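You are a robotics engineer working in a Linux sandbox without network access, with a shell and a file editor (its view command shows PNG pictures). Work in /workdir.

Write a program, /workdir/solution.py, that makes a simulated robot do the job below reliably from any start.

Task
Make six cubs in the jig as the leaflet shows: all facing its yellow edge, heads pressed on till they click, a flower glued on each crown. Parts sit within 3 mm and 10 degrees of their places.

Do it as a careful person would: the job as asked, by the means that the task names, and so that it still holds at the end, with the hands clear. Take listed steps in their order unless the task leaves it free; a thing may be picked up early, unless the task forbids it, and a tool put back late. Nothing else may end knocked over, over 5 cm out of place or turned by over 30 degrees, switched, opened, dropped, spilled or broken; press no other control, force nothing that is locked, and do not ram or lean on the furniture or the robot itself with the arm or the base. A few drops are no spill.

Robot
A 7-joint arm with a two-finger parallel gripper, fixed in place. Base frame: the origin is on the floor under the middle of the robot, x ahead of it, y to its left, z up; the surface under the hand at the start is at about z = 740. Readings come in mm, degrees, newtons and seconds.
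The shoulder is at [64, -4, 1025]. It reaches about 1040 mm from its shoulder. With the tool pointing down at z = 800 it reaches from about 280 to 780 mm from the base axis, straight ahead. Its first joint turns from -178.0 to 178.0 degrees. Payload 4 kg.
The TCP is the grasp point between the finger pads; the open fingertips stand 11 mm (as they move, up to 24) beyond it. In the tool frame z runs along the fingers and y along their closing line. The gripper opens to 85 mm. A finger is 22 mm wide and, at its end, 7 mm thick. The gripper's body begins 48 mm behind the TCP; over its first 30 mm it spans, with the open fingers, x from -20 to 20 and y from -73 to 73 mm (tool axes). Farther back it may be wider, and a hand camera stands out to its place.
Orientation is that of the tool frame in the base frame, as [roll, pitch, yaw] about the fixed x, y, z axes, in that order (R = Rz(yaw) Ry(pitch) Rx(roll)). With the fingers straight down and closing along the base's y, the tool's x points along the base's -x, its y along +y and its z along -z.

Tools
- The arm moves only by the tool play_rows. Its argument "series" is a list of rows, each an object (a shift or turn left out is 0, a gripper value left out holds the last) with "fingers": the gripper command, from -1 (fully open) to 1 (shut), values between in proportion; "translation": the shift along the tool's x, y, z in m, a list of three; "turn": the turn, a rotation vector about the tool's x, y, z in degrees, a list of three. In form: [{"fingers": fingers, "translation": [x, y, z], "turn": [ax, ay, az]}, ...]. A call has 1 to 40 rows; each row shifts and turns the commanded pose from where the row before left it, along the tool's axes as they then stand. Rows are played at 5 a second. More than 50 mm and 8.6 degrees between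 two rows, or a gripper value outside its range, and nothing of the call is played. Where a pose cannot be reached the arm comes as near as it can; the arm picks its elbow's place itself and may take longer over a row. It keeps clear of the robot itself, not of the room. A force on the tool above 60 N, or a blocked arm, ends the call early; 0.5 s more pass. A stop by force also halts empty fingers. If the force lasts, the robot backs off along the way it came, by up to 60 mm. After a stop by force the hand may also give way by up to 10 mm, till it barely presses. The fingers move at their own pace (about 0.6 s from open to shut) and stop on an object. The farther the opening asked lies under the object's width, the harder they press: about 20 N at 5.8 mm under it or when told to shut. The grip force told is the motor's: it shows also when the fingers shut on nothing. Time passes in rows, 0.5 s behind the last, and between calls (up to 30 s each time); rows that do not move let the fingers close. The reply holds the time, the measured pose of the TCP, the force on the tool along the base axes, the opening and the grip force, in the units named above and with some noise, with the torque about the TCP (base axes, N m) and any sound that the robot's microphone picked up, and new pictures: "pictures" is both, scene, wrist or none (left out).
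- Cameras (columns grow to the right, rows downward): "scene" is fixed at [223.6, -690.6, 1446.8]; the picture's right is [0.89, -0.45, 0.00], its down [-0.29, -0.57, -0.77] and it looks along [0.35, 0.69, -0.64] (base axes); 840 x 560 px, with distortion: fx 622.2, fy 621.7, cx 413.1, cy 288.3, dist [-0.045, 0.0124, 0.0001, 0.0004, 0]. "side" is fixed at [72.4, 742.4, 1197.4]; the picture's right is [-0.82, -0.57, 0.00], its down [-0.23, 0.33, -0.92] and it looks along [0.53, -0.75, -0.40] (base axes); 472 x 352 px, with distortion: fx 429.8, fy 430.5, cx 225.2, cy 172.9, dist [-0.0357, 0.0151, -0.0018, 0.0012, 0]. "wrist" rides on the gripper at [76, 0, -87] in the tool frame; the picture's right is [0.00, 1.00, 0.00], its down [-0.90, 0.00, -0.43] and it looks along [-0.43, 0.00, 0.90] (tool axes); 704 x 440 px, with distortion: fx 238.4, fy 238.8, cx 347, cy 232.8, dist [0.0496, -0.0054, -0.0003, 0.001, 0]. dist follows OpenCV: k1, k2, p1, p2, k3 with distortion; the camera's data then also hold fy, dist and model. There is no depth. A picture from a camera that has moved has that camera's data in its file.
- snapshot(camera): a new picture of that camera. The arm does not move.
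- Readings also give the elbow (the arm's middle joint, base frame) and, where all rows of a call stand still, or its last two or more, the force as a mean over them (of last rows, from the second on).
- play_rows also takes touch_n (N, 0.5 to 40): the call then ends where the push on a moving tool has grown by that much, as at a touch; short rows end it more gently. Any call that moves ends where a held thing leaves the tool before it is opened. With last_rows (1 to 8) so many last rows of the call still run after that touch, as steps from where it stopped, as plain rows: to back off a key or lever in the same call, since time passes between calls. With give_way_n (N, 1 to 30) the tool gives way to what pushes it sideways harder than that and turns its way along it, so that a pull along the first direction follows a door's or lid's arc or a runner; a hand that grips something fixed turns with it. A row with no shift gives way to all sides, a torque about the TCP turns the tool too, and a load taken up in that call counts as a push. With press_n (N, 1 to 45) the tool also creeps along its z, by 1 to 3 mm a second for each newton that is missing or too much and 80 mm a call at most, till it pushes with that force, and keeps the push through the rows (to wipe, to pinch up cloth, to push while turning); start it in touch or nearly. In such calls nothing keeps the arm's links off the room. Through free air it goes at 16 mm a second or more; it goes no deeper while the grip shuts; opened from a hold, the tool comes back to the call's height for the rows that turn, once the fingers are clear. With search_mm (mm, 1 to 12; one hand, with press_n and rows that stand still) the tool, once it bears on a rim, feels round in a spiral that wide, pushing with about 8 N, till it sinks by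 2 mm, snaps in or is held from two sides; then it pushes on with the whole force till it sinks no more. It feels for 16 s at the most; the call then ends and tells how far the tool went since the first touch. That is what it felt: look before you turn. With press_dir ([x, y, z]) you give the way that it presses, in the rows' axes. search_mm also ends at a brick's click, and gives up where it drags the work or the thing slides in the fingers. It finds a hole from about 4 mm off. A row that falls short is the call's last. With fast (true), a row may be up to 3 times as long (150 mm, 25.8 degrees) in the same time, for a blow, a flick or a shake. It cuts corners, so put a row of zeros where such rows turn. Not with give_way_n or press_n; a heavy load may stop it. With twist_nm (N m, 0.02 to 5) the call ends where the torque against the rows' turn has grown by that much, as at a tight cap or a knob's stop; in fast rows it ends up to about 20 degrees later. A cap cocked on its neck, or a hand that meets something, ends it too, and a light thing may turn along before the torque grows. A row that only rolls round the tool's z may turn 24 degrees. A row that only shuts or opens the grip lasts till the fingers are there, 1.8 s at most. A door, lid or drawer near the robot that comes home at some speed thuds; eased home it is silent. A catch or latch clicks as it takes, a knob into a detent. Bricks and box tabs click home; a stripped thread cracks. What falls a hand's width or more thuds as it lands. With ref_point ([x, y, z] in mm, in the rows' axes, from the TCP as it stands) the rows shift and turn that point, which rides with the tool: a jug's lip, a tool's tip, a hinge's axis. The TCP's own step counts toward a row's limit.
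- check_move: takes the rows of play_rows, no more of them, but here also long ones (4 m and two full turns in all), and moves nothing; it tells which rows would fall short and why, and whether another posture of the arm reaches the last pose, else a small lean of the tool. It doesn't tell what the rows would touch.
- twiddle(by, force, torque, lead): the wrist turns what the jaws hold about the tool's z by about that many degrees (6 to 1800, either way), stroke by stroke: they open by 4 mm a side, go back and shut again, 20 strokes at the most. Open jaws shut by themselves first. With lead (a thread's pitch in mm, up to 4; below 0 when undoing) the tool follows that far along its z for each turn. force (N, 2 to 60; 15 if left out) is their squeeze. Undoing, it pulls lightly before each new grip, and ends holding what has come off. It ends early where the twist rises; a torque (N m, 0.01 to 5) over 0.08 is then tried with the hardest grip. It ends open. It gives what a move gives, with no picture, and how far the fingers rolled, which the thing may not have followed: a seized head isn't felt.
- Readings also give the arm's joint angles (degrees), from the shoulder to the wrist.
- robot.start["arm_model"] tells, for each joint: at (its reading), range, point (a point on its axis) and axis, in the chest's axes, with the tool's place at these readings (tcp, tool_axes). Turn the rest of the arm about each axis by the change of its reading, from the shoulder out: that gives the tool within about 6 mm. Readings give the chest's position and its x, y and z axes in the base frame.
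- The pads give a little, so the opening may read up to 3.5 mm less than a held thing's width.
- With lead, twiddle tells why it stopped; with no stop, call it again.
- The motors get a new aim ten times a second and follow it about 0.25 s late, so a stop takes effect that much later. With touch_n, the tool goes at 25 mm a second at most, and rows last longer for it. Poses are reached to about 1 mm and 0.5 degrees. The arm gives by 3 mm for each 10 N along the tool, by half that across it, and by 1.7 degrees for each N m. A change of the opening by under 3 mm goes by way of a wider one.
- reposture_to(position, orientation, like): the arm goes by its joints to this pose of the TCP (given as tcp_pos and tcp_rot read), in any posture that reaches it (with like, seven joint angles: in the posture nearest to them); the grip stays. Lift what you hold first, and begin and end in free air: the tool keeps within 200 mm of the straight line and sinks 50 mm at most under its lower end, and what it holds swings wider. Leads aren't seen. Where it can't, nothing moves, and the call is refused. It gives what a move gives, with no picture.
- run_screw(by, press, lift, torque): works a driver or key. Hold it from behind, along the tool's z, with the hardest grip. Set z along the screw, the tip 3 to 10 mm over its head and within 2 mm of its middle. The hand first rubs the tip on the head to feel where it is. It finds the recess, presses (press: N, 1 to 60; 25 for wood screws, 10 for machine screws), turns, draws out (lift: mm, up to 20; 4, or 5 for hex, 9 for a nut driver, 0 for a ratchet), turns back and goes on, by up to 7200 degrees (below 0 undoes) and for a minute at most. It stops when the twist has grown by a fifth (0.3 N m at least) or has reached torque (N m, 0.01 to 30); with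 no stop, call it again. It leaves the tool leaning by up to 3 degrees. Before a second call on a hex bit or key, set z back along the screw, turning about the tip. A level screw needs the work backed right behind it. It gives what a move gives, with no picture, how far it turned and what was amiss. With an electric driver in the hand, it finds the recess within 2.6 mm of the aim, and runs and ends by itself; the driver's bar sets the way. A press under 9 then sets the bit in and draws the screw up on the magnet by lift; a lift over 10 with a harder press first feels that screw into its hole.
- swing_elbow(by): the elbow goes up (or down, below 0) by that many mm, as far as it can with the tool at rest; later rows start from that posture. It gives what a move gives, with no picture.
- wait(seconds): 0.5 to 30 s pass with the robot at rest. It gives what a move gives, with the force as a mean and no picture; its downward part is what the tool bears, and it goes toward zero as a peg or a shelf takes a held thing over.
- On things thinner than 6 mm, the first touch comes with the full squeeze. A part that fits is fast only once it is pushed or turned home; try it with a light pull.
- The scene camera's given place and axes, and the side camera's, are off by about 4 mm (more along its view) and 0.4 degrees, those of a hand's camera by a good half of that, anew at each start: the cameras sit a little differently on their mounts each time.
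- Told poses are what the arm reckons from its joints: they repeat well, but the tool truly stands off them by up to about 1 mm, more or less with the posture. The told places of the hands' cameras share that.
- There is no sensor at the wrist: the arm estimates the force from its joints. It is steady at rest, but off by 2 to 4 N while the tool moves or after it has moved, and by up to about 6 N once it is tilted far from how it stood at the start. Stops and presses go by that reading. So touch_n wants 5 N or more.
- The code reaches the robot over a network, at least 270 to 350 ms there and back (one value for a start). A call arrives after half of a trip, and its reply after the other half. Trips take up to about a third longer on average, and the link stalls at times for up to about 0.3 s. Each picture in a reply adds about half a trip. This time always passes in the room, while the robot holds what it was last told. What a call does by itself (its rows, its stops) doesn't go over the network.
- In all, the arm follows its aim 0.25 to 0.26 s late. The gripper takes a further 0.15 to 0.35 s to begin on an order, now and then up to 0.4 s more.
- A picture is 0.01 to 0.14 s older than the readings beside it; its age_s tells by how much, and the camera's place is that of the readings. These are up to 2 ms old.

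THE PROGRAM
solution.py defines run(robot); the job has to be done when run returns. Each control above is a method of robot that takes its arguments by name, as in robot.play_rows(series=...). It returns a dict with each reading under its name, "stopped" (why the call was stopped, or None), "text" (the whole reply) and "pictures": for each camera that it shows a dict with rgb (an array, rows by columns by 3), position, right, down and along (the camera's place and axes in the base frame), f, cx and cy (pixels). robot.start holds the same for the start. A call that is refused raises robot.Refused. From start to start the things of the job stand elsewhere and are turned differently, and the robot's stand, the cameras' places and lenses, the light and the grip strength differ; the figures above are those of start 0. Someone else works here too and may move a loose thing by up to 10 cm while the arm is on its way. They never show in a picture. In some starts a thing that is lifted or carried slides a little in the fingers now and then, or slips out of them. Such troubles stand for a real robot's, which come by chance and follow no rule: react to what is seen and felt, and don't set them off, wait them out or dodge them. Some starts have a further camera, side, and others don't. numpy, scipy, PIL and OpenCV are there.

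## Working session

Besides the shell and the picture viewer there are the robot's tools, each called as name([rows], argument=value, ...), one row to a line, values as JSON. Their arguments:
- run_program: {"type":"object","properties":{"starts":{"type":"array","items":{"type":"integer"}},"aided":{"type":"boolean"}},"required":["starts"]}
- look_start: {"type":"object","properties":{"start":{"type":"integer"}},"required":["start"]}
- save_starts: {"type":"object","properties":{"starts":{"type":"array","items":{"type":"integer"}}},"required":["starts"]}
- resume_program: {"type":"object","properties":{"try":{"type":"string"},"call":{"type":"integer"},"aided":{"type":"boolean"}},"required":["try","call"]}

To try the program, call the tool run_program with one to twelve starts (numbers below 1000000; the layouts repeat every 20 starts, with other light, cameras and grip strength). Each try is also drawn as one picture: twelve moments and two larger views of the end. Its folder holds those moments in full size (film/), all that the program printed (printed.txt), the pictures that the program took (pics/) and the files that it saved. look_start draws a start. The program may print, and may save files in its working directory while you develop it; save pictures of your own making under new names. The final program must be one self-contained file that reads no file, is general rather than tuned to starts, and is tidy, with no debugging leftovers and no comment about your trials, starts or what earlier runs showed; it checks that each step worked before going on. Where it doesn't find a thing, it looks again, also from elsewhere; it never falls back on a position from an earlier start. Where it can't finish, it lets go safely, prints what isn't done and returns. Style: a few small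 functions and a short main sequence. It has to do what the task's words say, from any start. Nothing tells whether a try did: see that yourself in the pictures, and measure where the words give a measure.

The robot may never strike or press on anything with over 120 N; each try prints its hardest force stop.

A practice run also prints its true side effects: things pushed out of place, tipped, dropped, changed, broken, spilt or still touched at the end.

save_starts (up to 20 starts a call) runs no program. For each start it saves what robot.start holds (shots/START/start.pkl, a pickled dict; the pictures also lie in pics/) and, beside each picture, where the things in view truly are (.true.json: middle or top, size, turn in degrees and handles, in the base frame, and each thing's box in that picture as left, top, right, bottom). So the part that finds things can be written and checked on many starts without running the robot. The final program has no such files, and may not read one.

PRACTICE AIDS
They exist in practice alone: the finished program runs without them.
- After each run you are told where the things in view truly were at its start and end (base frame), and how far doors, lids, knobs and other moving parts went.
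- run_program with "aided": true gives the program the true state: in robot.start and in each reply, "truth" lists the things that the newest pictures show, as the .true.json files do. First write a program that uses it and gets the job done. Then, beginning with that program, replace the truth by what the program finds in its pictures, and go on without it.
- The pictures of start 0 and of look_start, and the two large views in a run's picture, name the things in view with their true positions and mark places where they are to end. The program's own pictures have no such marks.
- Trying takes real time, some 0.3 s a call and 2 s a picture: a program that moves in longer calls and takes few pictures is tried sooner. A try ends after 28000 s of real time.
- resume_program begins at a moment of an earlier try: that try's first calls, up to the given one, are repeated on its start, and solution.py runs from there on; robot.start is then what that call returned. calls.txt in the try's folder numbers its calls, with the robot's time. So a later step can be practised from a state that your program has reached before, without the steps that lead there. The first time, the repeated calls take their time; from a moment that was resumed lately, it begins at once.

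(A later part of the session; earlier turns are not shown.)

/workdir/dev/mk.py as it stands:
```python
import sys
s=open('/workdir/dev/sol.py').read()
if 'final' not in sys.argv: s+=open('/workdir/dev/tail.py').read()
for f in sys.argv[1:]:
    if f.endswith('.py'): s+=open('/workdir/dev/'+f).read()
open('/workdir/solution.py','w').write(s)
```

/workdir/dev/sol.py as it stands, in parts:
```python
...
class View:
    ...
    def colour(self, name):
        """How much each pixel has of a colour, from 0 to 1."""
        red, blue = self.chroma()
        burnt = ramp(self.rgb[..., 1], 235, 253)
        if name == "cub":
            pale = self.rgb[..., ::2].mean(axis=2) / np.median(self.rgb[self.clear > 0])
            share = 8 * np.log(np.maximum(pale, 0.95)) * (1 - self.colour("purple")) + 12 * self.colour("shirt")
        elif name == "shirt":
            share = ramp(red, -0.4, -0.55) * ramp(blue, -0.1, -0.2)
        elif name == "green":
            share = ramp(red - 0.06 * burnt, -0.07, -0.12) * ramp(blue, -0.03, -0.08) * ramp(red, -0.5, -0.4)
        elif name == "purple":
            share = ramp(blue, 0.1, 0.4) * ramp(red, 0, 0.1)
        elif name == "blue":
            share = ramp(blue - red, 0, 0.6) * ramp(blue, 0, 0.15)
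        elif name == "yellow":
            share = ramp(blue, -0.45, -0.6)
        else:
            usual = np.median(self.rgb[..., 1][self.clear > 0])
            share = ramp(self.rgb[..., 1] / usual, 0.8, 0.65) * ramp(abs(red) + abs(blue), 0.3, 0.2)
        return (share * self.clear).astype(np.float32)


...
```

```bash
cd /workdir/dev; sed -n 780,1100p sol.py; cat tail.py
```

```text
        grid[..., 2] = self.floor(grid) + 2 + kind.rise
        spots = [spot for spot in patches(views, grid, *kind.mark) if self.tall.query(spot)[0] > 8 and apart(spot, 0) < 1000
                 and all(apart(spot, part.pose.place) > 17 for part in self.built.values())][:24]
        merits = np.array([likeness(kind, spot, views) for spot in spots])
        return [spots[i] for i in np.argsort(-merits) if merits[i] > 0.26]

    def examine(self, kind, spot):
        """Look down on a spot; gives the part of that kind at or near it, or None."""
        for _ in range(2):
            view = self.look(over(spot, self.table + 270), width=85)
            near = self.loose_spots(kind, [view], spot, 150)
            if not near:
                return None
            spot, aimed = min(near, key=lambda other: apart(other, spot)), spot
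            if apart(spot, aimed) < 30:
                break
        return standing(kind, spot, view) or lying(kind, spot - kind.rise * UP, [view] + self.look_round(spot))

    def look_round(self, spot):
        """Two slanting views of a spot, as far apart as the arm can take them."""
        twist, tilt = each_of(np.arange(-100, 101, 20), [-10, 0, 10, 20, 30])
        turns = pointing(bearing(spot) + twist, tilt)
        places = spot - 90 * turns.apply(UP)
        cost = awkwardness(self, BOTTLE, places, turns) + 0.1 * tilt
        return [self.look(Pose(places[best], turns[best])) for best in ((cost + side * twist / 15).argmin() for side in (1, -1))]

    def find(self, kind):
        """A loose part of a kind from the spots that the survey shows, any on the jig first; a new survey when they run out."""
        self.arm.straighten()
        for _ in range(3):
            if not self.views:
                self.survey()
                self.find_stand()
                self.map_table()
            if kind.name not in self.spots:
                left = sum(name == kind.name for name, _ in self.missing())
                seen = self.loose_spots(kind, self.views, [580, 0, 0], (400, 680))
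                self.spots[kind.name] = sorted(seen[:left + 2], key=lambda spot: -spot[2])
            spots = self.spots[kind.name]
            while spots:
                if part := self.examine(kind, spots[0]):
                    spots[:] = [part.pose.place] + [spot for spot in spots[1:] if apart(spot, part.pose.place) > 15]
                    return part
                spots.pop(0)
            self.views = []
        raise Setback(f"no loose {kind.name} is in sight")

    # -- handling parts

    def take(self, part, hand):
        """Look again from close by and grip the part. A flower is so flat that the fingers feel for the floor."""
        kind, arm = part.kind, self.arm
        self.failed.append(hand)
        view = self.look(aloft(hand.backed(HOVER), hand.place[2] + 45), width=kind.opening)
        pose, share = fit(kind.shape, [part.view, view], part.pose, [2, 2, 3, 0.01, 0.01, 5])
        if share < 0.55 * part.share:
            raise Setback(f"the {kind.name} is no longer where it was")
        hand = pose * part.pose.inverse() * hand
        flat = kind.name == "flower" and abs(pose.lean - 90) > 60 and pose.place[2] < self.table + 30
        goal = arm.close_in(hand, hand.raised(32))
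        early = arm.feel(goal.raised(-7 * flat)) - 7 * flat
        if early > 3.5:
            raise Setback(f"something is in the way round the {kind.name}")
        if flat:
            pose = pose.raised(early)
            arm.move(hand.raised(early + 1))
        arm.grip(0)
        if not kind.width - 3 < arm.width < kind.opening - 4:
            raise Setback(f"the fingers missed the {kind.name}")
        self.failed.pop()
        place, turn = arm.pose.inverse() * pose
        self.held = kind, Pose(place * [1, 0, 1], turn)
        self.spots[kind.name] = [spot for spot in self.spots.get(kind.name, []) if apart(spot, pose.place) > 15]

    def carry(self, hand, **options):
        """Lift the held thing and bring it to a tool pose, no higher than it takes to clear what stands on the way."""
        kind, held = self.held
        self.arm.move(self.arm.aim.raised(25), step=10)
        load = held.apply(surface(kind)[::7])
        centres, radii = np.hsplit(np.vstack([hand_spheres(kind), np.c_[load, np.zeros(len(load))]]), [3])
        way = np.array([pose.apply(centres) - pose.place[2] * UP for pose in self.arm.path([hand], 12)])
        height = self.table + 42 - (way[..., 2] - radii.T).min()
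        while height < TRAVEL + 40 and (self.tall.query(way + height * UP, distance_upper_bound=70)[0] - radii.T).min() < 12:
            height += 8
        self.arm.travel(hand, height, step=35, **options)

    def see_held(self):
        """From the newest picture: how the held thing sits in the fingers."""
        kind, held = self.held
        view, pose = View(self.arm.reply, self.tint, self.mount), self.arm.pose * held
        if kind is BOTTLE:
            starts = [pose * Pose(np.array([0.4 * lean, 0, 0]), Rotation.from_euler("y", lean, degrees=True))
                      for lean in range(-10, 11, 5)]
            pose, share = best_fit(kind.shape, [view], starts, [3, 2, 1.5, 4, 5, 6], reaches=(6, 4, 3, 2, 1.5, 1.5))
        else:
            doubt = [2, 2, 1, 0.5, 4, 1] if kind is HEAD else [2, 2, 0.3, 0.5, 0.5, 5]
            pose, share = fit(kind.shape, [view], pose, doubt, axes=self.arm.pose.turn.as_matrix())
        if self.arm.width < kind.width - 3 or share < 0.14:
            raise Setback(f"the {kind.name} is not in the fingers as it was")
        self.held = kind, self.arm.pose.inverse() * pose

    def line_up(self, target, gap):
        """Bring the held part over its target, look at it and come down to a gap; gives the tool pose that puts it there."""
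        hand = target * self.held[1].inverse()
        self.bound = self.held[0], target, hand
        self.carry(hand.raised(gap + 15), rest=2, pictures="wrist")
        self.see_held()
        hand = target * self.held[1].inverse()
        return self.arm.close_in(hand, hand.raised(gap))

    def let_go(self):
        """Open the fingers, draw back and look."""
        self.arm.grip(self.arm.width + 11)
        self.held = self.bound = None
        return self.look(self.arm.aim.backed(40), step=20)

    def set_down(self):
        """Put the held part on a clear spot, as upright as the hand can turn it."""
        kind, held = self.held
        hand = choose_release(self)
        self.failed.append(hand)
        self.carry(hand.raised(55))
        if self.arm.feel(hand.raised(-8), force=5, step=4) > 18:
            raise Setback("the spot is not clear")
        self.failed.pop()
        self.spots[kind.name].insert(0, (hand * held).place)
        self.let_go()

    def fetch(self, kind):
        """A part and a grip on it that suits the jig. One that has toppled or stands awkwardly is first put on a clear spot."""
        for _ in range(8):
            part = self.find(kind)
            hand, direct = choose_grip(self, part)
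            if direct:
                return part, hand
            self.take(part, hand)
            self.set_down()
        raise Setback(f"no good grip on a {kind.name}")

    def fallen_in(self):
        """A part that slipped out on its way may stand just where it was bound for; gives it and a grip on it, or None."""
        if self.bound:
            (kind, target, hand), self.bound = self.bound, None
            if part := standing(kind, target.place, self.look(over(target.place, self.table + 270), width=85)):
                pose = Pose(part.pose.place, about_z(target.yaw + wrap(part.pose.yaw - target.yaw, kind.symmetry)))
                return part._replace(pose=pose), pose * target.inverse() * hand
        return None

    def leave(self, kind, pocket, target):
        """Let go of a part and note it as built in; tells whether it is seen to sit in its place."""
        self.built[kind.name, pocket] = Part(kind, target, None, 0)
        self.map_tall()
        starts = [target, Pose(target.place, about_z(target.yaw + 180))]
        for look in (self.let_go, lambda: self.look(over(target.place, self.table + 250), width=85)):
            pose, share = best_fit(kind.shape, [look()], starts, [3, 3, 0.3, 0.5, 0.5, 8])
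            if share > 0.22 and apart(pose.place, target.place) < 2.5 and abs(wrap(pose.yaw - target.yaw, kind.symmetry)) < 8:
                self.built[kind.name, pocket] = Part(kind, Pose(pose.place, about_z(pose.yaw)), None, share)
                return True
        return False

    def add_body(self, pocket):
        target = Pose(self.jig.apply(POCKETS[pocket] + [-1, 0, BOARD - FRAMES + BODY.rise]), self.jig.turn)
        self.take(*(self.fallen_in() or self.fetch(BODY)))
        hand = self.line_up(target, 12)
        if self.arm.feel(hand.raised(-2), force=5) > 8:
            self.views = []
            raise Setback("the body does not go into its pocket")
        if not self.leave(BODY, pocket, target):
            del self.built["body", pocket]
            self.map_tall()
            self.spots["body"].insert(0, target.place)
            raise Setback("the body does not sit as it should")

    def add_head(self, pocket):
        target = Pose(np.r_[self.built["body", pocket].pose.place[:2], self.table + BOARD + NECK], self.jig.turn)
        self.take(*(self.fallen_in() or self.fetch(HEAD)))
        hand = self.line_up(target, 14)
        for depth in (3, 7):
            self.arm.feel(hand.raised(-depth), force=10, step=2.5)
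            if "snap" in str(self.arm.reply.get("heard")):
                return self.leave(HEAD, pocket, target)
        raise Setback("the head did not click")

    # -- glue

    def take_bottle(self):
        """Grip the bottle by its narrow sides, with the camera on the side of its label, and lift it out."""
        arm = self.arm
        grip = Pose(BOTTLE.rise * UP, pointing(180, -27)).backed(12)
        front = (self.stand * grip).backed(170)
        arm.travel(Pose(front.place, pointing(bearing(front.place), 15)), width=BOTTLE.opening)
        arm.reposture(front, elbow=45 if wrap(self.stand.yaw - bearing(self.stand.place)) > 5 else -45)
        view = self.look((self.stand * grip).backed(HOVER))
        stand, share = fit(STAND, [view], self.stand, [5, 5, 0.3, 0.01, 0.01, 5], reaches=(9, 6, 4, 2.5, 1.5))
        if share < 0.25:
            self.views = []
            raise Setback("the glue is no longer where it was")
        self.stand = stand
        if arm.feel(stand * grip) > 2.5:
            raise Setback("something is in the way round the bottle")
        arm.grip(32)
        if not BOTTLE.width - 3 < arm.width < BOTTLE.width + 4:
            raise Setback("the fingers missed the bottle")
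        self.held = BOTTLE, arm.pose.inverse() * stand.raised(BOTTLE.rise)
        arm.move(arm.aim.raised(90), step=15)

    def return_bottle(self):
        arm = self.arm
        self.look(self.stand.raised(BOTTLE.rise + 90) * self.held[1].inverse(), height=self.table + 205)
        self.see_held()
        hand = self.stand.raised(BOTTLE.rise) * self.held[1].inverse()
        arm.move(hand.raised(45))
        if arm.feel(hand.raised(-2), force=5) > 10:
            raise Setback("the bottle does not go into its stand")
        arm.grip(BOTTLE.opening)
        self.held = None
        arm.move(arm.aim.backed(170))

    def dab(self, pocket, crown):
        """Take the bottle, touch a crown with its nozzle and put it back."""
        arm = self.arm
        self.take_bottle()
        turn = pointing(bearing(crown) + np.copysign(165, arm.reply["joint angles"][6]), -27)

        def nozzle_at(height):
            return Pose(crown + height * UP - turn.apply(self.held[1].apply(NOZZLE)), turn)

        self.look(nozzle_at(40), height=self.table + 205)
        self.see_held()
        goal = arm.close_in(nozzle_at(-6), nozzle_at(8))
        self.dabbed[pocket] = arm.reply["time_s"]
        if abs(arm.feel(goal, force=5, step=2.5) - 6) > 4.5:
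            raise Setback("the nozzle did not meet the crown")
        self.return_bottle()

    def add_flower(self, pocket):
        """Dab the crown, press a flower on and hold it; it has stuck if the head follows a light pull."""
        arm, head = self.arm, self.built["head", pocket].pose
        crown = head.place + CROWN * UP
        fallen = self.fallen_in()
        part, hand = fallen or self.fetch(FLOWER)
        if not fallen and arm.reply["time_s"] > self.dabbed.get(pocket, -FRESH) + FRESH:
            self.dab(pocket, crown)
            arm.reposture(inboard(hand.place))
        self.take(part, hand)
        yaw = self.jig.yaw + 72 * round(wrap((arm.pose * self.held[1]).yaw - arm.pose.yaw - self.jig.yaw) / 72)
        target = Pose(crown + FLOWER.rise * UP, about_z(yaw))
        hand = target * self.held[1].inverse() if fallen else self.line_up(target, 9)
        for _ in range(2):
            arm.feel(hand.raised(-5), force=5)
            arm.press(hand, 10)
            arm.wait(HOLD)
            before, _ = fit(HEAD.shape, [self.look(hand)], head, [1, 1, 1, 0.01, 0.01, 1])
            after, _ = fit(HEAD.shape, [self.look(hand.raised(4))], before.raised(2), [0.05, 0.05, 5, 0.01, 0.01, 0.01])
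            if after.place[2] - before.place[2] > 1.8:
                arm.feel(hand.raised(-1), force=5)
                return self.leave(FLOWER, pocket, target)
        del self.dabbed[pocket]
        raise Setback("the flower did not stick")

    # -- the order of things

    def missing(self):
        return [(kind.name, pocket) for kind in (BODY, HEAD, FLOWER) for pocket in range(len(POCKETS))
                if (kind.name, pocket) not in self.built]

    def add_next(self):
        name, pocket = self.missing()[0]
        if self.spots and name not in self.spots:
            self.views = []
        {"body": self.add_body, "head": self.add_head, "flower": self.add_flower}[name](pocket)

    def recover(self):
        """Put away what is held, and rise. If it has slipped out, the table has to be surveyed again."""
        arm = self.arm
        arm.wait(0.5)
        if self.held and arm.width < self.held[0].width - 3:
            self.held, self.views = None, []
        if self.held:
            self.return_bottle() if self.held[0] is BOTTLE else self.set_down()
        arm.grip(min(arm.width + 6, 85))
        with suppress(OutOfReach):
            arm.move(aloft(arm.aim.backed(HOVER)), step=25)
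        arm.straighten(anyway=True)

    def give_up(self):
        """Lower what is held till it touches, and let go of it there."""
        if self.held:
            self.arm.feel(Pose(np.r_[self.arm.aim.place[:2], self.table], self.arm.aim.turn), force=5)
            self.let_go()


def attempt(bench, step):
    """Try a step till it works; gives what went wrong last, or None."""
    trouble = None
    for _ in range(10):
        try:
            if trouble:
                bench.recover()
            return step()
        except Setback as setback:
            trouble = setback
    return trouble


def run(robot):
    bench = Bench(robot)
    trouble = attempt(bench, bench.get_bearings)
    while bench.missing() and not trouble:
        trouble = attempt(bench, bench.add_next)
    if attempt(bench, bench.recover):
        with suppress(Setback):
            bench.give_up()
    for (name, pocket), part in bench.built.items():
        if not part.share:
            print(f"The {name} in place {pocket + 1} is fixed on, but does not seem to sit right.")
    if trouble:
        print(f"Stopped: {trouble}. Not done:", ", ".join(f"{name} {pocket + 1}" for name, pocket in bench.missing()))


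# ================================================================ DEBUG TAIL (development only)
import pickle as _pickle, traceback as _tb, sys as _sys, os as _os, time as _time
np.set_printoptions(suppress=True, precision=1, linewidth=220)
_f = open('dbg.txt', 'w'); _S = dict(n=0, t=0, crops=[], log=[], truth=[], sheet=0)
def _say(*a): print(*a, file=_f, flush=True)
_KN = {'stopped','text','time_s','tcp_pos','tcp_rot','wrist_force','wrist_torque','width','gripper_force','joint angles','elbow','chest position','chest axes','truth','pictures','arm_model',"joints allow a turn about the tool's z of"}
class _Robot:
    def __init__(s, r): s._r = r; s.start = r.start; s.Refused = r.Refused
    def __getattr__(s, name):
        def call(**k):
            try: r = getattr(s._r, name)(**k)
            except s._r.Refused as e:
                _say('  REFUSED', name, e); print('REFUSED', name, str(e)[:150]); raise
            _S['n'] += 1; _S['t'] = r.get('time_s', 0)
            if name == 'check_move': return r
            fr = _sys._getframe(1); st = []
            while fr and fr.f_code.co_name not in ('run', 'attempt'):
                if not fr.f_code.co_name.startswith('_') and fr.f_code.co_name not in ('call', 'move', 'travel', '<listcomp>'): st.append(fr.f_code.co_name)
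                fr = fr.f_back
            _say(f"{_S['n']} t{r['time_s']:.0f} {'<'.join(st[:3])} n{len(k.get('series', []))}", np.array(r['tcp_pos']), np.array(r['tcp_rot']).round(), 'F', np.array(r['wrist_force']).round(), 'w', r['width'], r['gripper_force'], 'q', [int(x) for x in r['joint angles']], ('STOP' if 'as much as was asked' in r['stopped'] else r['stopped'][:60]) if r['stopped'] else '', {a: b for a, b in r.items() if a not in _KN and a != 'mean force' and not a.startswith('stopped')} or '')
            _watch(r)
            if r.get('pictures'):
                _S['truth'] = r.get('truth', [])
                d = {a: b for a, b in r.items() if a not in ('arm_model', 'pictures')}
                d['pictures'] = {c: {**p, 'rgb': cv2.imencode('.png', p['rgb'])[1]} for c, p in r['pictures'].items()}
                d['n'] = _S['n']; d['where'] = st
                with open('pics.pkl', 'ab') as g: _pickle.dump(d, g)
            return r
        return call
def _watch(r):
    T = Pose(np.array(r['tcp_pos']), Rotation.from_euler('xyz', r['tcp_rot'], degrees=True))
    if r['gripper_force'] > 3 and r['width'] > 3:
        for t in r.get('truth', []):
            p = T.inverse().apply(t['centre'])
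            if np.linalg.norm(p - [0, 0, 22]) < 18: _say('      held', t['name'][-4:], p, 'tilt', t['tilt'], 'rel yaw', round(wrap(t['yaw'] - 90 - T.yaw)))
    if r.get('heard') and 'snap' not in str(r['heard']): print(f"{_S['n']}: heard", r['heard'])
_cg = choose_grip
def choose_grip(bench, part):
    table = bench.floor(part.pose.place); hand, direct = _cg(bench, part); c = part.pose.place; g = level_grid([*c[:2], table + 10], 80, 1)
    im = cv2.resize(part.view.sample(part.view.rgb[:, :, ::-1].copy(), g).astype(np.uint8), (322, 322), interpolation=cv2.INTER_CUBIC)
    for (d, _), col in zip(low_obstacles(part, table), ((0, 0, 255), (255, 0, 0))):
        cv2.drawContours(im, cv2.findContours((cv2.resize(d, (322, 322)) < 0).astype(np.uint8), cv2.RETR_LIST, cv2.CHAIN_APPROX_NONE)[0], -1, col, 1)
    for p in hand.apply(finger_points(part.kind)):
        if p[2] < table + 38: cv2.circle(im, (int((p[1] - c[1] + 80.5) * 2), int((p[0] - c[0] + 80.5) * 2)), 1, (0, 255, 255) if p[2] < table + 17 else (255, 160, 0), -1)
    im = im[51:271, 51:271].copy(); cv2.putText(im, f"{_S['n']} t{180 - hand.lean:.0f} {'D' if direct else ''}", (2, 14), 0, .5, (0, 0, 0), 2)
    _G.append(im); c = _G + [im * 0] * (-len(_G) % 8); cv2.imwrite('grips.jpg', np.vstack([np.hstack(c[i:i + 8]) for i in range(0, len(c), 8)]))
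    return hand, direct
_G = []
def _flush():
    c = _S['crops']
    if c:
        while len(c) % 10: c.append(c[0] * 0)
        cv2.imwrite(f"fit_{_S['sheet']}.jpg", np.vstack([np.hstack(c[i:i + 10]) for i in range(0, len(c), 10)])); _S['sheet'] += 1; _S['crops'] = []
def _report(shape, views, res, who):
    pose, share = res; v = views[-1]; allp = np.vstack([p for p, _ in shape]); c = pose.apply(allp.mean(0)); rad = np.linalg.norm(allp - allp.mean(0), axis=1).max() + 9
    u = v.project(c); k = 90 / (rad * v.focal[0] / np.linalg.norm(c - v.origin)); M = np.array([[k, 0, 90 - k * u[0]], [0, k, 90 - k * u[1]]])
    im = cv2.warpAffine(v.rgb[:, :, ::-1].astype(np.uint8), M, (180, 180), flags=cv2.INTER_CUBIC)
    for p in v.project(pose.apply(outline(shape, pose, v)[0]))[::2]: cv2.circle(im, tuple(int(x) for x in np.clip((M @ [*p, 1]) * 8, -9999, 9999)), 5, (0, 0, 255), -1, cv2.LINE_AA, 3)
    cv2.putText(im, f"{_S['n']} {who} {share:.2f}", (2, 12), 0, .42, (255, 0, 0)); _S['crops'].append(im)
    if len(_S['crops']) >= 60: _flush()
    name = next((K.name for K in (BODY, HEAD, FLOWER, BOTTLE, *TOPPLED.values()) if K.shape is shape), 'glue'); T = [t for t in _S['truth'] if name in t['name'] and apart(t['centre'], pose.place) < 20]; tr = ''
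    if T:
        t = min(T, key=lambda t: np.linalg.norm(t['centre'] - pose.place))
        tr = f"| true {t['centre']} yaw {wrap(t['yaw'] - 90):.0f} tilt {t['tilt']} err {pose.apply([0 if name == 'flower' else 1.1, 0, 0]) - t['centre']} {wrap(pose.yaw - t['yaw'] + 90, 72 if name == 'flower' else 360):.0f}"
    _say(f"    fit {who} {name} {pose.place} yaw {pose.yaw:.1f} lean {pose.lean:.1f} share {share:.2f} {tr}")
_fit, _best = fit, best_fit
def fit(shape, views, *a, **k):
    r = _fit(shape, views, *a, **k); who = _sys._getframe(1).f_code.co_name
    if not who.startswith('<'): _report(shape, views, r, who)
    return r
def best_fit(shape, views, *a, **k):
    r = _best(shape, views, *a, **k); _report(shape, views, r, _sys._getframe(1).f_code.co_name); return r
def _wrapf(name):
    g = globals()[name]
    def w(*a, **k):
        r = g(*a, **k); _say('   ', name, [(x.place, round(x.yaw, 1), round(180 - x.lean)) if isinstance(x, Pose) else x for x in (r if type(r) is tuple else [r])]); return r
    globals()[name] = w
for _n in ('choose_grip', 'choose_release', 'calibrate', 'colour_cast', 'find_jig'): _wrapf(_n)
_ly = lying
def lying(kind, *a):
    r = _ly(kind, *a); _say('    LYING', kind.name, r and (r.pose.place, round(r.pose.lean), round(r.share, 2))); return r
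def _init(s, *a):
    Exception.__init__(s, *a); _say('  SETBACK', *a); print(f"{_S['n']}:", str(a[0])[:70])
Setback.__init__ = _init
_run = run
def run(robot):
    t = _time.time()
    try: _run(_Robot(robot))
    except Exception: _say(_tb.format_exc()); print(_tb.format_exc()[-600:])
    _flush(); print('calls', _S['n'], 'time', _S['t'], 'real', round(_time.time() - t))
```

```bash
cd /workdir/dev; python - <<'E'
s=open('sol.py').read()
s=s.replace('"""How much each pixel has of a colour, from 0 to 1."""','"""How much each pixel has of a colour; 1 is plainly so. For "cub" it is how much the pixel stands out as fur or shirt."""')
open('sol.py','w').write(s)
E
python lint.py; python mk.py; cp sol.py sol_v7.py
```

```text
unused {'run'}
135 1097
```

run_program(starts=[1105,1110,1117,1106,1061,1021,1002,1009,1113,1080,1008,1114], aided=true)

```text
start 1105: the program ran to its end; ended at 1375 s after 490 calls; force stops 0; side effects: none; picture: runs/034_start1105/film.png
truly, at the start (base frame, mm): large cub body middle [470.0, 279.0, 755.0], turned -51.0 degrees; large flower middle [791.0, 251.0, 744.0], turned -78.0 degrees; large cub body middle [456.0, 165.0, 755.0], turned -96.0 degrees; large flower middle [650.0, 120.0, 744.0], turned 7.0 degrees; large cub body middle [752.0, 391.0, 755.0], turned -13.0 degrees; large flower middle [511.0, 218.0, 744.0], turned -55.0 degrees; large cub body middle [609.0, 224.0, 755.0], turned 152.0 degrees; large flower middle [658.0, -28.0, 744.0], turned -54.0 degrees; large cub body middle [611.0, 377.0, 759.0], turned 145.0 degrees; large flower middle [720.0, 174.0, 748.0], turned 13.0 degrees; large cub body middle [775.0, 470.0, 755.0], turned 174.0 degrees; large flower middle [687.0,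 221.0, 744.0], turned 52.0 degrees; large cub head middle [551.0, -361.0, 754.0], turned 142.0 degrees; large cub head middle [612.0, -192.0, 758.0], turned 17.0 degrees; large cub head middle [547.0, -106.0, 758.0], turned 39.0 degrees; large cub head middle [624.0, -376.0, 754.0], turned -11.0 degrees
truly, at the end (base frame, mm): large cub body middle [543.0, 90.0, 769.0], turned -89.0 degrees; large flower middle [605.0, 90.0, 809.0], turned -90.0 degrees; large cub body middle [606.0, 153.0, 769.0], turned -90.0 degrees; large flower middle [543.0, 26.0, 809.0], turned -18.0 degrees; large cub body middle [543.0, 153.0, 769.0], turned -90.0 degrees; large flower middle [604.0, 27.0, 809.0], turned -161.0 degrees; large cub body middle [543.0, 26.0, 769.0], turned -91.0 degrees; large flower middle [544.0, 153.0, 809.0], turned -18.0 degrees; large cub body middle [605.0, 90.0, 769.0], turned -90.0 degrees; large flower middle [544.0, 90.0, 809.0], turned -18.0 degrees; large cub body middle [605.0, 27.0, 769.0], turned -90.0 degrees; large flower middle [607.0, 153.0, 809.0], turned 54.0 degrees; large cub head middle [604.0, 27.0, 791.0], turned -90.0 degrees; large cub head middle [542.0, 153.0, 791.0], turned -90.0 degrees; large cub head middle [605.0, 153.0, 791.0], turned -90.0 degrees; large cub head middle [604.0, 90.0, 791.0], turned -90.0 degrees
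368: the fingers missed the flower
426: stopped in row 7: the held thing left the tool; the commanded pose is 
calls 490 time 1374.5 real 1418

start 1110: the program ran to its end; ended at 1415 s after 506 calls; force stops 0; side effects: none; picture: runs/034_start1110/film.png
truly, at the start (base frame, mm): large cub body middle [470.0, 553.0, 755.0], turned -38.0 degrees; large flower middle [647.0, 87.0, 744.0], turned -13.0 degrees; large cub body middle [546.0, 548.0, 755.0], turned 76.0 degrees; large flower middle [648.0, 32.0, 744.0], turned 99.0 degrees; large cub body middle [631.0, 325.0, 759.0], turned 91.0 degrees; large flower middle [614.0, 269.0, 744.0], turned 50.0 degrees; large cub body middle [743.0, 362.0, 755.0], turned 93.0 degrees; large flower middle [783.0, 291.0, 744.0], turned -19.0 degrees; large cub body middle [636.0, 433.0, 759.0], turned 74.0 degrees; large flower middle [783.0, 114.0, 744.0], turned 22.0 degrees; large cub body middle [436.0, 118.0, 755.0], turned -170.0 degrees; large flower middle [859.0, -148.0, 744.0], turned 163.0 degrees; large cub head middle [358.0, -35.0, 754.0], turned -35.0 degrees; large cub head middle [542.0, -284.0, 754.0], turned 72.0 degrees; large cub head middle [564.0, -128.0, 758.0], turned -82.0 degrees; large cub head middle [649.0, -45.0, 758.0], turned 12.0 degrees
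truly, at the end (base frame, mm): large cub body middle [543.0, 139.0, 769.0], turned -90.0 degrees; large flower middle [544.0, 76.0, 809.0], turned 55.0 degrees; large cub body middle [543.0, 203.0, 769.0], turned -90.0 degrees; large flower middle [606.0, 141.0, 809.0], turned 124.0 degrees; large cub body middle [605.0, 76.0, 769.0], turned -90.0 degrees; large flower middle [605.0, 76.0, 809.0], turned -19.0 degrees; large cub body middle [605.0, 140.0, 769.0], turned -90.0 degrees; large flower middle [543.0, 204.0, 809.0], turned -91.0 degrees; large cub body middle [605.0, 204.0, 769.0], turned -90.0 degrees; large flower middle [605.0, 205.0, 809.0], turned 54.0 degrees; large cub body middle [543.0, 76.0, 769.0], turned -90.0 degrees; large flower middle [544.0, 140.0, 809.0], turned -162.0 degrees; large cub head middle [543.0, 139.0, 791.0], turned -90.0 degrees; large cub head middle [605.0, 204.0, 791.0], turned -90.0 degrees; large cub head middle [605.0, 76.0, 791.0], turned -90.0 degrees; large cub head middle [542.0, 76.0, 791.0], turned -90.0 degrees
62: the fingers missed the body
calls 506 time 1414.6 real 1428

start 1117: the program ran to its end; ended at 1390 s after 488 calls; force stops 0; side effects: none; picture: runs/034_start1117/film.png
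truly, at the start (base frame, mm): large cub body middle [648.0, 274.0, 759.0], turned -98.0 degrees; large flower middle [812.0, 261.0, 744.0], turned -34.0 degrees; large cub body middle [400.0, 316.0, 755.0], turned 70.0 degrees; large flower middle [654.0, -11.0, 744.0], turned 43.0 degrees; large cub body middle [584.0, 120.0, 755.0], turned -20.0 degrees; large flower middle [768.0, -174.0, 744.0], turned -155.0 degrees; large cub body middle [792.0, 72.0, 755.0], turned -179.0 degrees; large flower middle [672.0, 110.0, 744.0], turned 128.0 degrees; large cub body middle [580.0, 408.0, 755.0], turned -156.0 degrees; large flower middle [766.0, 134.0, 744.0], turned -140.0 degrees; large cub body middle [581.0, 190.0, 759.0], turned 111.0 degrees; large flower middle [744.0, -334.0, 744.0], turned -136.0 degrees; large cub head middle [363.0, -90.0, 754.0], turned 168.0 degrees; large cub head middle [638.0, -409.0, 754.0], turned -111.0 degrees; large cub head middle [456.0, -433.0, 754.0], turned -92.0 degrees; large cub head middle [671.0, -223.0, 758.0], turned -126.0 degrees
truly, at the end (base frame, mm): large cub body middle [606.0, 54.0, 769.0], turned -90.0 degrees; large flower middle [605.0, -73.0, 809.0], turned -91.0 degrees; large cub body middle [544.0, -10.0, 769.0], turned -90.0 degrees; large flower middle [544.0, -73.0, 809.0], turned 53.0 degrees; large cub body middle [542.0, -73.0, 769.0], turned -90.0 degrees; large flower middle [544.0, 54.0, 809.0], turned -19.0 degrees; large cub body middle [605.0, -73.0, 769.0], turned -90.0 degrees; large flower middle [606.0, 54.0, 809.0], turned -163.0 degrees; large cub body middle [543.0, 54.0, 769.0], turned -89.0 degrees; large flower middle [606.0, -10.0, 809.0], turned -161.0 degrees; large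 cub body middle [605.0, -9.0, 769.0], turned -90.0 degrees; large flower middle [545.0, -10.0, 809.0], turned -91.0 degrees; large cub head middle [542.0, -73.0, 791.0], turned -89.0 degrees; large cub head middle [543.0, -10.0, 791.0], turned -90.0 degrees; large cub head middle [542.0, 54.0, 791.0], turned -89.0 degrees; large cub head middle [605.0, -73.0, 791.0], turned -90.0 degrees
44: stopped in row 5: the held thing left the tool; the commanded pose is 
calls 488 time 1389.9 real 1385

start 1106: the program ran to its end; ended at 1285 s after 464 calls; force stops 0; side effects: none; picture: runs/034_start1106/film.png
truly, at the start (base frame, mm): large cub body middle [454.0, 52.0, 755.0], turned 165.0 degrees; large flower middle [445.0, 180.0, 744.0], turned 136.0 degrees; large cub body middle [383.0, 387.0, 755.0], turned 148.0 degrees; large flower middle [398.0, 93.0, 744.0], turned -148.0 degrees; large cub body middle [761.0, 322.0, 755.0], turned -168.0 degrees; large flower middle [781.0, 27.0, 744.0], turned 15.0 degrees; large cub body middle [363.0, 197.0, 755.0], turned -129.0 degrees; large flower middle [692.0, -22.0, 748.0], turned 160.0 degrees; large cub body middle [656.0, 255.0, 759.0], turned 50.0 degrees; large flower middle [649.0, 166.0, 744.0], turned -99.0 degrees; large cub body middle [743.0, 374.0, 755.0], turned -67.0 degrees; large flower middle [741.0, 228.0, 744.0], turned -173.0 degrees; large cub head middle [483.0, -356.0, 754.0], turned -81.0 degrees; large cub head middle [665.0, -159.0, 758.0], turned -69.0 degrees; large cub head middle [579.0, -144.0, 758.0], turned -137.0 degrees; large cub head middle [653.0, -225.0, 758.0], turned 83.0 degrees
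truly, at the end (base frame, mm): large cub body middle [543.0, 39.0, 769.0], turned -89.0 degrees; large flower middle [544.0, 39.0, 809.0], turned 126.0 degrees; large cub body middle [605.0, 40.0, 769.0], turned -90.0 degrees; large flower middle [543.0, 103.0, 809.0], turned -162.0 degrees; large cub body middle [543.0, -24.0, 769.0], turned -90.0 degrees; large flower middle [606.0, 40.0, 809.0], turned -18.0 degrees; large cub body middle [605.0, 104.0, 769.0], turned -90.0 degrees; large flower middle [605.0, 103.0, 809.0], turned -162.0 degrees; large cub body middle [543.0, 104.0, 769.0], turned -91.0 degrees; large flower middle [605.0, -25.0, 809.0], turned -90.0 degrees; large cub body middle [605.0, -24.0, 769.0], turned -89.0 degrees; large flower middle [544.0, -24.0, 809.0], turned -162.0 degrees; large cub head middle [543.0, -24.0, 791.0], turned -89.0 degrees; large cub head middle [604.0, -24.0, 791.0], turned -90.0 degrees; large cub head middle [604.0, 40.0, 791.0], turned -90.0 degrees; large cub head middle [604.0, 104.0, 791.0], turned -89.0 degrees
calls 464 time 1284.7 real 1301

start 1061: the program ran to its end; ended at 1446 s after 520 calls; force stops 0; side effects: none; picture: runs/034_start1061/film.png
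truly, at the start (base frame, mm): large cub body middle [807.0, 148.0, 755.0], turned 54.0 degrees; large flower middle [714.0, -148.0, 748.0], turned -82.0 degrees; large cub body middle [719.0, 60.0, 755.0], turned 48.0 degrees; large flower middle [761.0, -69.0, 744.0], turned -122.0 degrees; large cub body middle [664.0, 294.0, 755.0], turned 42.0 degrees; large flower middle [734.0, 118.0, 744.0], turned -62.0 degrees; large cub body middle [484.0, 56.0, 755.0], turned -142.0 degrees; large flower middle [786.0, 50.0, 744.0], turned 10.0 degrees; large cub body middle [547.0, 200.0, 759.0], turned 178.0 degrees; large flower middle [646.0, -120.0, 744.0], turned 14.0 degrees; large cub body middle [438.0, 122.0, 755.0], turned 51.0 degrees; large flower middle [791.0, -115.0, 744.0], turned -170.0 degrees; large cub head middle [388.0, -427.0, 754.0], turned 51.0 degrees; large cub head middle [781.0, -482.0, 754.0], turned 47.0 degrees; large cub head middle [517.0, -564.0, 754.0], turned -94.0 degrees; large cub head middle [548.0, -432.0, 758.0], turned 106.0 degrees
truly, at the end (base frame, mm): large cub body middle [543.0, -174.0, 769.0], turned -90.0 degrees; large flower middle [544.0, -110.0, 809.0], turned -91.0 degrees; large cub body middle [604.0, -109.0, 769.0], turned -90.0 degrees; large flower middle [606.0, -46.0, 809.0], turned -91.0 degrees; large cub body middle [543.0, -110.0, 769.0], turned -89.0 degrees; large flower middle [605.0, -175.0, 809.0], turned -91.0 degrees; large cub body middle [543.0, -47.0, 769.0], turned -90.0 degrees; large flower middle [544.0, -175.0, 809.0], turned 54.0 degrees; large cub body middle [604.0, -174.0, 769.0], turned -90.0 degrees; large flower middle [544.0, -46.0, 809.0], turned -18.0 degrees; large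 cub body middle [605.0, -47.0, 769.0], turned -90.0 degrees; large flower middle [606.0, -110.0, 809.0], turned 125.0 degrees; large cub head middle [543.0, -47.0, 791.0], turned -90.0 degrees; large cub head middle [543.0, -174.0, 791.0], turned -90.0 degrees; large cub head middle [542.0, -110.0, 791.0], turned -90.0 degrees; large cub head middle [604.0, -109.0, 791.0], turned -90.0 degrees
405: a place is out of the arm's reach
407: a place is out of the arm's reach
409: a place is out of the arm's reach
411: a place is out of the arm's reach
413: a place is out of the arm's reach
415: a place is out of the arm's reach
417: a place is out of the arm's reach
466: something is in the way round the flower
calls 520 time 1446.3 real 1481

start 1021: the program ran to its end; ended at 1475 s after 531 calls; force stops 0; side effects: none; picture: runs/034_start1021/film.png
truly, at the start (base frame, mm): large cub body middle [807.0, 148.0, 755.0], turned 54.0 degrees; large flower middle [714.0, -148.0, 748.0], turned -82.0 degrees; large cub body middle [719.0, 60.0, 755.0], turned 48.0 degrees; large cub body middle [664.0, 294.0, 755.0], turned 42.0 degrees; large flower middle [734.0, 118.0, 744.0], turned -62.0 degrees; large cub body middle [484.0, 56.0, 755.0], turned -142.0 degrees; large flower middle [786.0, 50.0, 744.0], turned 10.0 degrees; large cub body middle [547.0, 200.0, 759.0], turned 178.0 degrees; large flower middle [646.0, -120.0, 744.0], turned 14.0 degrees; large cub body middle [438.0, 122.0, 755.0], turned 51.0 degrees; large flower middle [791.0, -115.0, 744.0], turned -170.0 degrees; large cub head middle [388.0, -427.0, 754.0], turned 51.0 degrees; large cub head middle [781.0, -482.0, 754.0], turned 47.0 degrees; large cub head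 middle [517.0, -564.0, 754.0], turned -94.0 degrees; large cub head middle [548.0, -432.0, 758.0], turned 106.0 degrees; large cub head middle [649.0, -412.0, 758.0], turned -160.0 degrees
truly, at the end (base frame, mm): large cub body middle [543.0, -46.0, 769.0], turned -91.0 degrees; large flower middle [544.0, -110.0, 809.0], turned -91.0 degrees; large cub body middle [604.0, -174.0, 769.0], turned -90.0 degrees; large flower middle [606.0, -46.0, 809.0], turned -161.0 degrees; large cub body middle [605.0, -46.0, 769.0], turned -91.0 degrees; large flower middle [545.0, -46.0, 809.0], turned -90.0 degrees; large cub body middle [543.0, -111.0, 769.0], turned -90.0 degrees; large flower middle [606.0, -173.0, 809.0], turned 54.0 degrees; large cub body middle [605.0, -110.0, 769.0], turned -90.0 degrees; large flower middle [544.0, -174.0, 809.0], turned -18.0 degrees; large cub body middle [543.0, -174.0, 769.0], turned -92.0 degrees; large flower middle [607.0, -110.0, 809.0], turned 125.0 degrees; large cub head middle [604.0, -46.0, 791.0], turned -90.0 degrees; large cub head middle [542.0, -174.0, 791.0], turned -89.0 degrees; large cub head middle [605.0, -110.0, 791.0], turned -90.0 degrees; large cub head middle [542.0, -111.0, 791.0], turned -90.0 degrees
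210: the head did not click
296: the bottle does not go into its stand
434: the spot is not clear
calls 531 time 1475.0 real 1531

start 1002: the program ran to its end; ended at 1210 s after 452 calls; force stops 0; side effects: none; picture: runs/034_start1002/film.png
truly, at the start (base frame, mm): large cub body middle [716.0, 315.0, 755.0], turned -99.0 degrees; large flower middle [646.0, -29.0, 744.0], turned -81.0 degrees; large cub body middle [487.0, 239.0, 755.0], turned 114.0 degrees; large flower middle [648.0, -84.0, 744.0], turned 145.0 degrees; large cub body middle [604.0, 301.0, 759.0], turned -126.0 degrees; large flower middle [417.0, 7.0, 744.0], turned 56.0 degrees; large cub body middle [433.0, 270.0, 755.0], turned -42.0 degrees; large flower middle [694.0, 29.0, 748.0], turned 90.0 degrees; large cub body middle [481.0, 137.0, 755.0], turned 139.0 degrees; large flower middle [783.0, 58.0, 744.0], turned -175.0 degrees; large cub body middle [725.0, 158.0, 755.0], turned 179.0 degrees; large flower middle [485.0, -90.0, 744.0], turned -51.0 degrees; large cub head middle [420.0, -151.0, 754.0], turned -169.0 degrees; large cub head middle [471.0, -280.0, 754.0], turned -43.0 degrees; large cub head middle [491.0, -460.0, 754.0], turned 0.0 degrees; large cub head middle [608.0, -235.0, 758.0], turned 103.0 degrees
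truly, at the end (base frame, mm): large cub body middle [605.0, 54.0, 769.0], turned -90.0 degrees; large flower middle [544.0, 54.0, 809.0], turned -91.0 degrees; large cub body middle [605.0, -10.0, 769.0], turned -90.0 degrees; large flower middle [544.0, -74.0, 809.0], turned 125.0 degrees; large cub body middle [543.0, 53.0, 769.0], turned -90.0 degrees; large flower middle [606.0, -75.0, 809.0], turned 54.0 degrees; large cub body middle [543.0, -10.0, 769.0], turned -91.0 degrees; large flower middle [605.0, -10.0, 809.0], turned 55.0 degrees; large cub body middle [604.0, -75.0, 769.0], turned -90.0 degrees; large flower middle [606.0, 54.0, 809.0], turned 124.0 degrees; large cub body middle [543.0, -74.0, 769.0], turned -90.0 degrees; large flower middle [544.0, -9.0, 809.0], turned -19.0 degrees; large cub head middle [605.0, 54.0, 791.0], turned -90.0 degrees; large cub head middle [542.0, 53.0, 791.0], turned -90.0 degrees; large cub head middle [542.0, -74.0, 791.0], turned -90.0 degrees; large cub head middle [604.0, -10.0, 791.0], turned -90.0 degrees
calls 452 time 1210.3 real 1243

start 1009: the program ran to its end; ended at 1341 s after 487 calls; force stops 0; side effects: none; picture: runs/034_start1009/film.png
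truly, at the start (base frame, mm): large cub body middle [715.0, 274.0, 755.0], turned -117.0 degrees; large flower middle [717.0, -18.0, 748.0], turned -60.0 degrees; large cub body middle [593.0, 29.0, 755.0], turned 135.0 degrees; large flower middle [746.0, 59.0, 744.0], turned -35.0 degrees; large cub body middle [743.0, 116.0, 755.0], turned -54.0 degrees; large flower middle [737.0, -175.0, 748.0], turned -113.0 degrees; large cub body middle [646.0, 301.0, 755.0], turned -38.0 degrees; large flower middle [646.0, -54.0, 744.0], turned 171.0 degrees; large cub body middle [438.0, 161.0, 755.0], turned 72.0 degrees; large flower middle [481.0, -142.0, 744.0], turned -4.0 degrees; large cub body middle [520.0, 26.0, 755.0], turned -162.0 degrees; large flower middle [791.0, -67.0, 744.0], turned 72.0 degrees; large cub head middle [585.0, -342.0, 758.0], turned 115.0 degrees; large cub head middle [430.0, -497.0, 754.0], turned 16.0 degrees; large cub head middle [398.0, -140.0, 754.0], turned -73.0 degrees; large cub head middle [670.0, -348.0, 758.0], turned -32.0 degrees
truly, at the end (base frame, mm): large cub body middle [605.0, -173.0, 769.0], turned -90.0 degrees; large flower middle [606.0, -109.0, 809.0], turned -162.0 degrees; large cub body middle [543.0, -174.0, 769.0], turned -90.0 degrees; large flower middle [544.0, -111.0, 809.0], turned -17.0 degrees; large cub body middle [543.0, -110.0, 769.0], turned -90.0 degrees; large flower middle [546.0, -46.0, 809.0], turned -162.0 degrees; large cub body middle [605.0, -47.0, 769.0], turned -91.0 degrees; large flower middle [606.0, -173.0, 809.0], turned -162.0 degrees; large cub body middle [604.0, -110.0, 769.0], turned -90.0 degrees; large flower middle [544.0, -174.0, 809.0], turned -17.0 degrees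; large cub body middle [544.0, -46.0, 769.0], turned -90.0 degrees; large flower middle [606.0, -47.0, 809.0], turned -18.0 degrees; large cub head middle [604.0, -47.0, 791.0], turned -90.0 degrees; large cub head middle [604.0, -173.0, 791.0], turned -89.0 degrees; large cub head middle [604.0, -110.0, 791.0], turned -89.0 degrees; large cub head middle [543.0, -110.0, 791.0], turned -90.0 degrees
32: the fingers missed the body
calls 487 time 1341.1 real 1408

start 1113: the program ran to its end; ended at 1503 s after 501 calls; force stops 0; side effects: none; picture: runs/034_start1113/film.png
truly, at the start (base frame, mm): large cub body middle [830.0, 411.0, 755.0], turned 161.0 degrees; large flower middle [454.0, 264.0, 744.0], turned -71.0 degrees; large cub body middle [627.0, 274.0, 755.0], turned 34.0 degrees; large flower middle [694.0, 79.0, 748.0], turned -130.0 degrees; large cub body middle [501.0, 375.0, 755.0], turned 103.0 degrees; large flower middle [741.0, 345.0, 744.0], turned -130.0 degrees; large cub body middle [606.0, 537.0, 755.0], turned 150.0 degrees; large flower middle [700.0, 153.0, 748.0], turned 124.0 degrees; large cub body middle [467.0, 426.0, 755.0], turned 100.0 degrees; large flower middle [779.0, 79.0, 744.0], turned 114.0 degrees; large cub body middle [556.0, 447.0, 759.0], turned 31.0 degrees; large flower middle [784.0, 305.0, 744.0], turned -95.0 degrees; large cub head middle [739.0, -255.0, 754.0], turned 72.0 degrees; large cub head middle [453.0, -273.0, 754.0], turned 178.0 degrees; large cub head middle [604.0, -171.0, 758.0], turned 174.0 degrees; large cub head middle [455.0, -27.0, 754.0], turned -147.0 degrees
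truly, at the end (base frame, mm): large cub body middle [606.0, 77.0, 769.0], turned -90.0 degrees; large flower middle [544.0, 204.0, 809.0], turned -90.0 degrees; large cub body middle [605.0, 140.0, 769.0], turned -90.0 degrees; large flower middle [544.0, 140.0, 809.0], turned -162.0 degrees; large cub body middle [606.0, 204.0, 769.0], turned -90.0 degrees; large flower middle [606.0, 205.0, 809.0], turned -90.0 degrees; large cub body middle [543.0, 204.0, 769.0], turned -90.0 degrees; large flower middle [606.0, 140.0, 809.0], turned 125.0 degrees; large cub body middle [542.0, 77.0, 769.0], turned -90.0 degrees; large flower middle [606.0, 76.0, 809.0], turned 54.0 degrees; large cub body middle [543.0, 140.0, 769.0], turned -90.0 degrees; large flower middle [543.0, 75.0, 809.0], turned -162.0 degrees; large cub head middle [542.0, 77.0, 791.0], turned -91.0 degrees; large cub head middle [605.0, 140.0, 791.0], turned -91.0 degrees; large cub head middle [605.0, 204.0, 791.0], turned -89.0 degrees; large cub head middle [542.0, 140.0, 791.0], turned -90.0 degrees
17: the body is no longer where it was
calls 501 time 1502.8 real 1469

start 1080: the program ran to its end; ended at 1302 s after 466 calls; force stops 0; side effects: none; picture: runs/034_start1080/film.png
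truly, at the start (base frame, mm): large cub body middle [703.0, 250.0, 759.0], turned -179.0 degrees; large flower middle [729.0, -33.0, 748.0], turned 48.0 degrees; large cub body middle [806.0, 329.0, 755.0], turned 12.0 degrees; large flower middle [789.0, 209.0, 744.0], turned -137.0 degrees; large cub body middle [547.0, 348.0, 755.0], turned -67.0 degrees; large flower middle [839.0, 104.0, 744.0], turned 167.0 degrees; large cub body middle [530.0, 422.0, 755.0], turned -16.0 degrees; large flower middle [448.0, 151.0, 744.0], turned -120.0 degrees; large cub body middle [610.0, 178.0, 755.0], turned 19.0 degrees; large flower middle [785.0, 273.0, 744.0], turned 130.0 degrees; large cub body middle [514.0, 92.0, 755.0], turned -94.0 degrees; large flower middle [417.0, -120.0, 744.0], turned 51.0 degrees; large cub head middle [493.0, -100.0, 754.0], turned -122.0 degrees; large cub head middle [645.0, -414.0, 754.0], turned -38.0 degrees; large cub head middle [710.0, -146.0, 758.0], turned 49.0 degrees; large cub head middle [620.0, -189.0, 758.0], turned 56.0 degrees
truly, at the end (base frame, mm): large cub body middle [655.0, 40.0, 769.0], turned -90.0 degrees; large flower middle [655.0, 104.0, 809.0], turned 54.0 degrees; large cub body middle [655.0, -23.0, 769.0], turned -90.0 degrees; large flower middle [594.0, 39.0, 809.0], turned -90.0 degrees; large cub body middle [593.0, 104.0, 769.0], turned -89.0 degrees; large flower middle [593.0, -24.0, 809.0], turned -163.0 degrees; large cub body middle [593.0, 40.0, 769.0], turned -90.0 degrees; large flower middle [657.0, -22.0, 809.0], turned -163.0 degrees; large cub body middle [593.0, -23.0, 769.0], turned -90.0 degrees; large flower middle [655.0, 40.0, 809.0], turned 54.0 degrees; large cub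 body middle [655.0, 103.0, 769.0], turned -90.0 degrees; large flower middle [593.0, 103.0, 809.0], turned 55.0 degrees; large cub head middle [654.0, 103.0, 791.0], turned -90.0 degrees; large cub head middle [592.0, -23.0, 791.0], turned -91.0 degrees; large cub head middle [592.0, 104.0, 791.0], turned -89.0 degrees; large cub head middle [654.0, 40.0, 791.0], turned -91.0 degrees
calls 466 time 1301.7 real 1295

start 1008: the program ran to its end; ended at 1362 s after 485 calls; force stops 0; side effects: none; picture: runs/034_start1008/film.png
truly, at the start (base frame, mm): large cub body middle [525.0, 261.0, 759.0], turned 110.0 degrees; large flower middle [647.0, -29.0, 744.0], turned 9.0 degrees; large cub body middle [677.0, 170.0, 755.0], turned 131.0 degrees; large flower middle [661.0, -94.0, 744.0], turned -84.0 degrees; large cub body middle [660.0, 398.0, 755.0], turned -174.0 degrees; large flower middle [428.0, -15.0, 744.0], turned 174.0 degrees; large cub body middle [612.0, 145.0, 755.0], turned 163.0 degrees; large flower middle [488.0, -22.0, 744.0], turned -75.0 degrees; large cub body middle [463.0, 247.0, 759.0], turned 116.0 degrees; large flower middle [767.0, 168.0, 744.0], turned -149.0 degrees; large cub body middle [609.0, 409.0, 755.0], turned -80.0 degrees; large flower middle [788.0, -107.0, 744.0], turned -164.0 degrees; large cub head middle [396.0, -327.0, 754.0], turned -35.0 degrees; large cub head middle [815.0, -339.0, 754.0], turned -91.0 degrees; large cub head middle [662.0, -188.0, 758.0], turned -134.0 degrees; large cub head middle [407.0, -126.0, 754.0], turned 75.0 degrees
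truly, at the end (base frame, mm): large cub body middle [605.0, -10.0, 769.0], turned -91.0 degrees; large flower middle [544.0, -10.0, 809.0], turned -17.0 degrees; large cub body middle [543.0, 53.0, 769.0], turned -90.0 degrees; large flower middle [544.0, -74.0, 809.0], turned -90.0 degrees; large cub body middle [543.0, -10.0, 769.0], turned -90.0 degrees; large flower middle [605.0, 53.0, 809.0], turned -162.0 degrees; large cub body middle [543.0, -74.0, 769.0], turned -91.0 degrees; large flower middle [605.0, -11.0, 809.0], turned -89.0 degrees; large cub body middle [605.0, -74.0, 769.0], turned -90.0 degrees; large flower middle [607.0, -74.0, 809.0], turned -90.0 degrees; large cub body middle [605.0, 54.0, 769.0], turned -91.0 degrees; large flower middle [544.0, 53.0, 809.0], turned -91.0 degrees; large cub head middle [542.0, -10.0, 791.0], turned -90.0 degrees; large cub head middle [604.0, -10.0, 791.0], turned -90.0 degrees; large cub head middle [542.0, 53.0, 791.0], turned -89.0 degrees; large cub head middle [542.0, -74.0, 791.0], turned -90.0 degrees
54: stopped in row 1: the held thing left the tool; the commanded pose is 
280: the flower is no longer where it was
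calls 485 time 1362.3 real 1376

start 1114: the program ran to its end; ended at 1306 s after 452 calls; force stops 0; side effects: none; picture: runs/034_start1114/film.png
truly, at the start (base frame, mm): large cub body middle [747.0, 183.0, 755.0], turned 0.0 degrees; large flower middle [395.0, 122.0, 744.0], turned 114.0 degrees; large cub body middle [391.0, -64.0, 755.0], turned -45.0 degrees; large flower middle [698.0, -74.0, 748.0], turned 92.0 degrees; large cub body middle [651.0, 297.0, 755.0], turned -11.0 degrees; large flower middle [481.0, 95.0, 744.0], turned 164.0 degrees; large cub body middle [580.0, 280.0, 755.0], turned -134.0 degrees; large flower middle [656.0, -143.0, 744.0], turned 159.0 degrees; large cub body middle [743.0, 63.0, 755.0], turned -153.0 degrees; large flower middle [465.0, -103.0, 744.0], turned -126.0 degrees; large cub body middle [574.0, 79.0, 759.0], turned 96.0 degrees; large flower middle [765.0, -263.0, 744.0], turned 159.0 degrees; large cub head middle [419.0, -413.0, 754.0], turned 30.0 degrees; large cub head middle [616.0, -287.0, 758.0], turned -67.0 degrees; large cub head middle [807.0, -460.0, 754.0], turned -161.0 degrees; large cub head middle [476.0, -230.0, 754.0], turned -128.0 degrees
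truly, at the end (base frame, mm): large cub body middle [543.0, -46.0, 769.0], turned -90.0 degrees; large flower middle [543.0, -174.0, 809.0], turned 126.0 degrees; large cub body middle [605.0, -174.0, 769.0], turned -90.0 degrees; large flower middle [607.0, -47.0, 809.0], turned 54.0 degrees; large cub body middle [605.0, -109.0, 769.0], turned -90.0 degrees; large flower middle [545.0, -110.0, 809.0], turned 125.0 degrees; large cub body middle [543.0, -174.0, 769.0], turned -91.0 degrees; large flower middle [607.0, -110.0, 809.0], turned 126.0 degrees; large cub body middle [543.0, -110.0, 769.0], turned -89.0 degrees; large flower middle [605.0, -173.0, 809.0], turned -89.0 degrees; large cub body middle [606.0, -47.0, 769.0], turned -90.0 degrees; large flower middle [544.0, -46.0, 809.0], turned -90.0 degrees; large cub head middle [542.0, -110.0, 791.0], turned -90.0 degrees; large cub head middle [605.0, -47.0, 791.0], turned -90.0 degrees; large cub head middle [542.0, -174.0, 791.0], turned -90.0 degrees; large cub head middle [542.0, -46.0, 791.0], turned -90.0 degrees
calls 452 time 1306.2 real 1310
```

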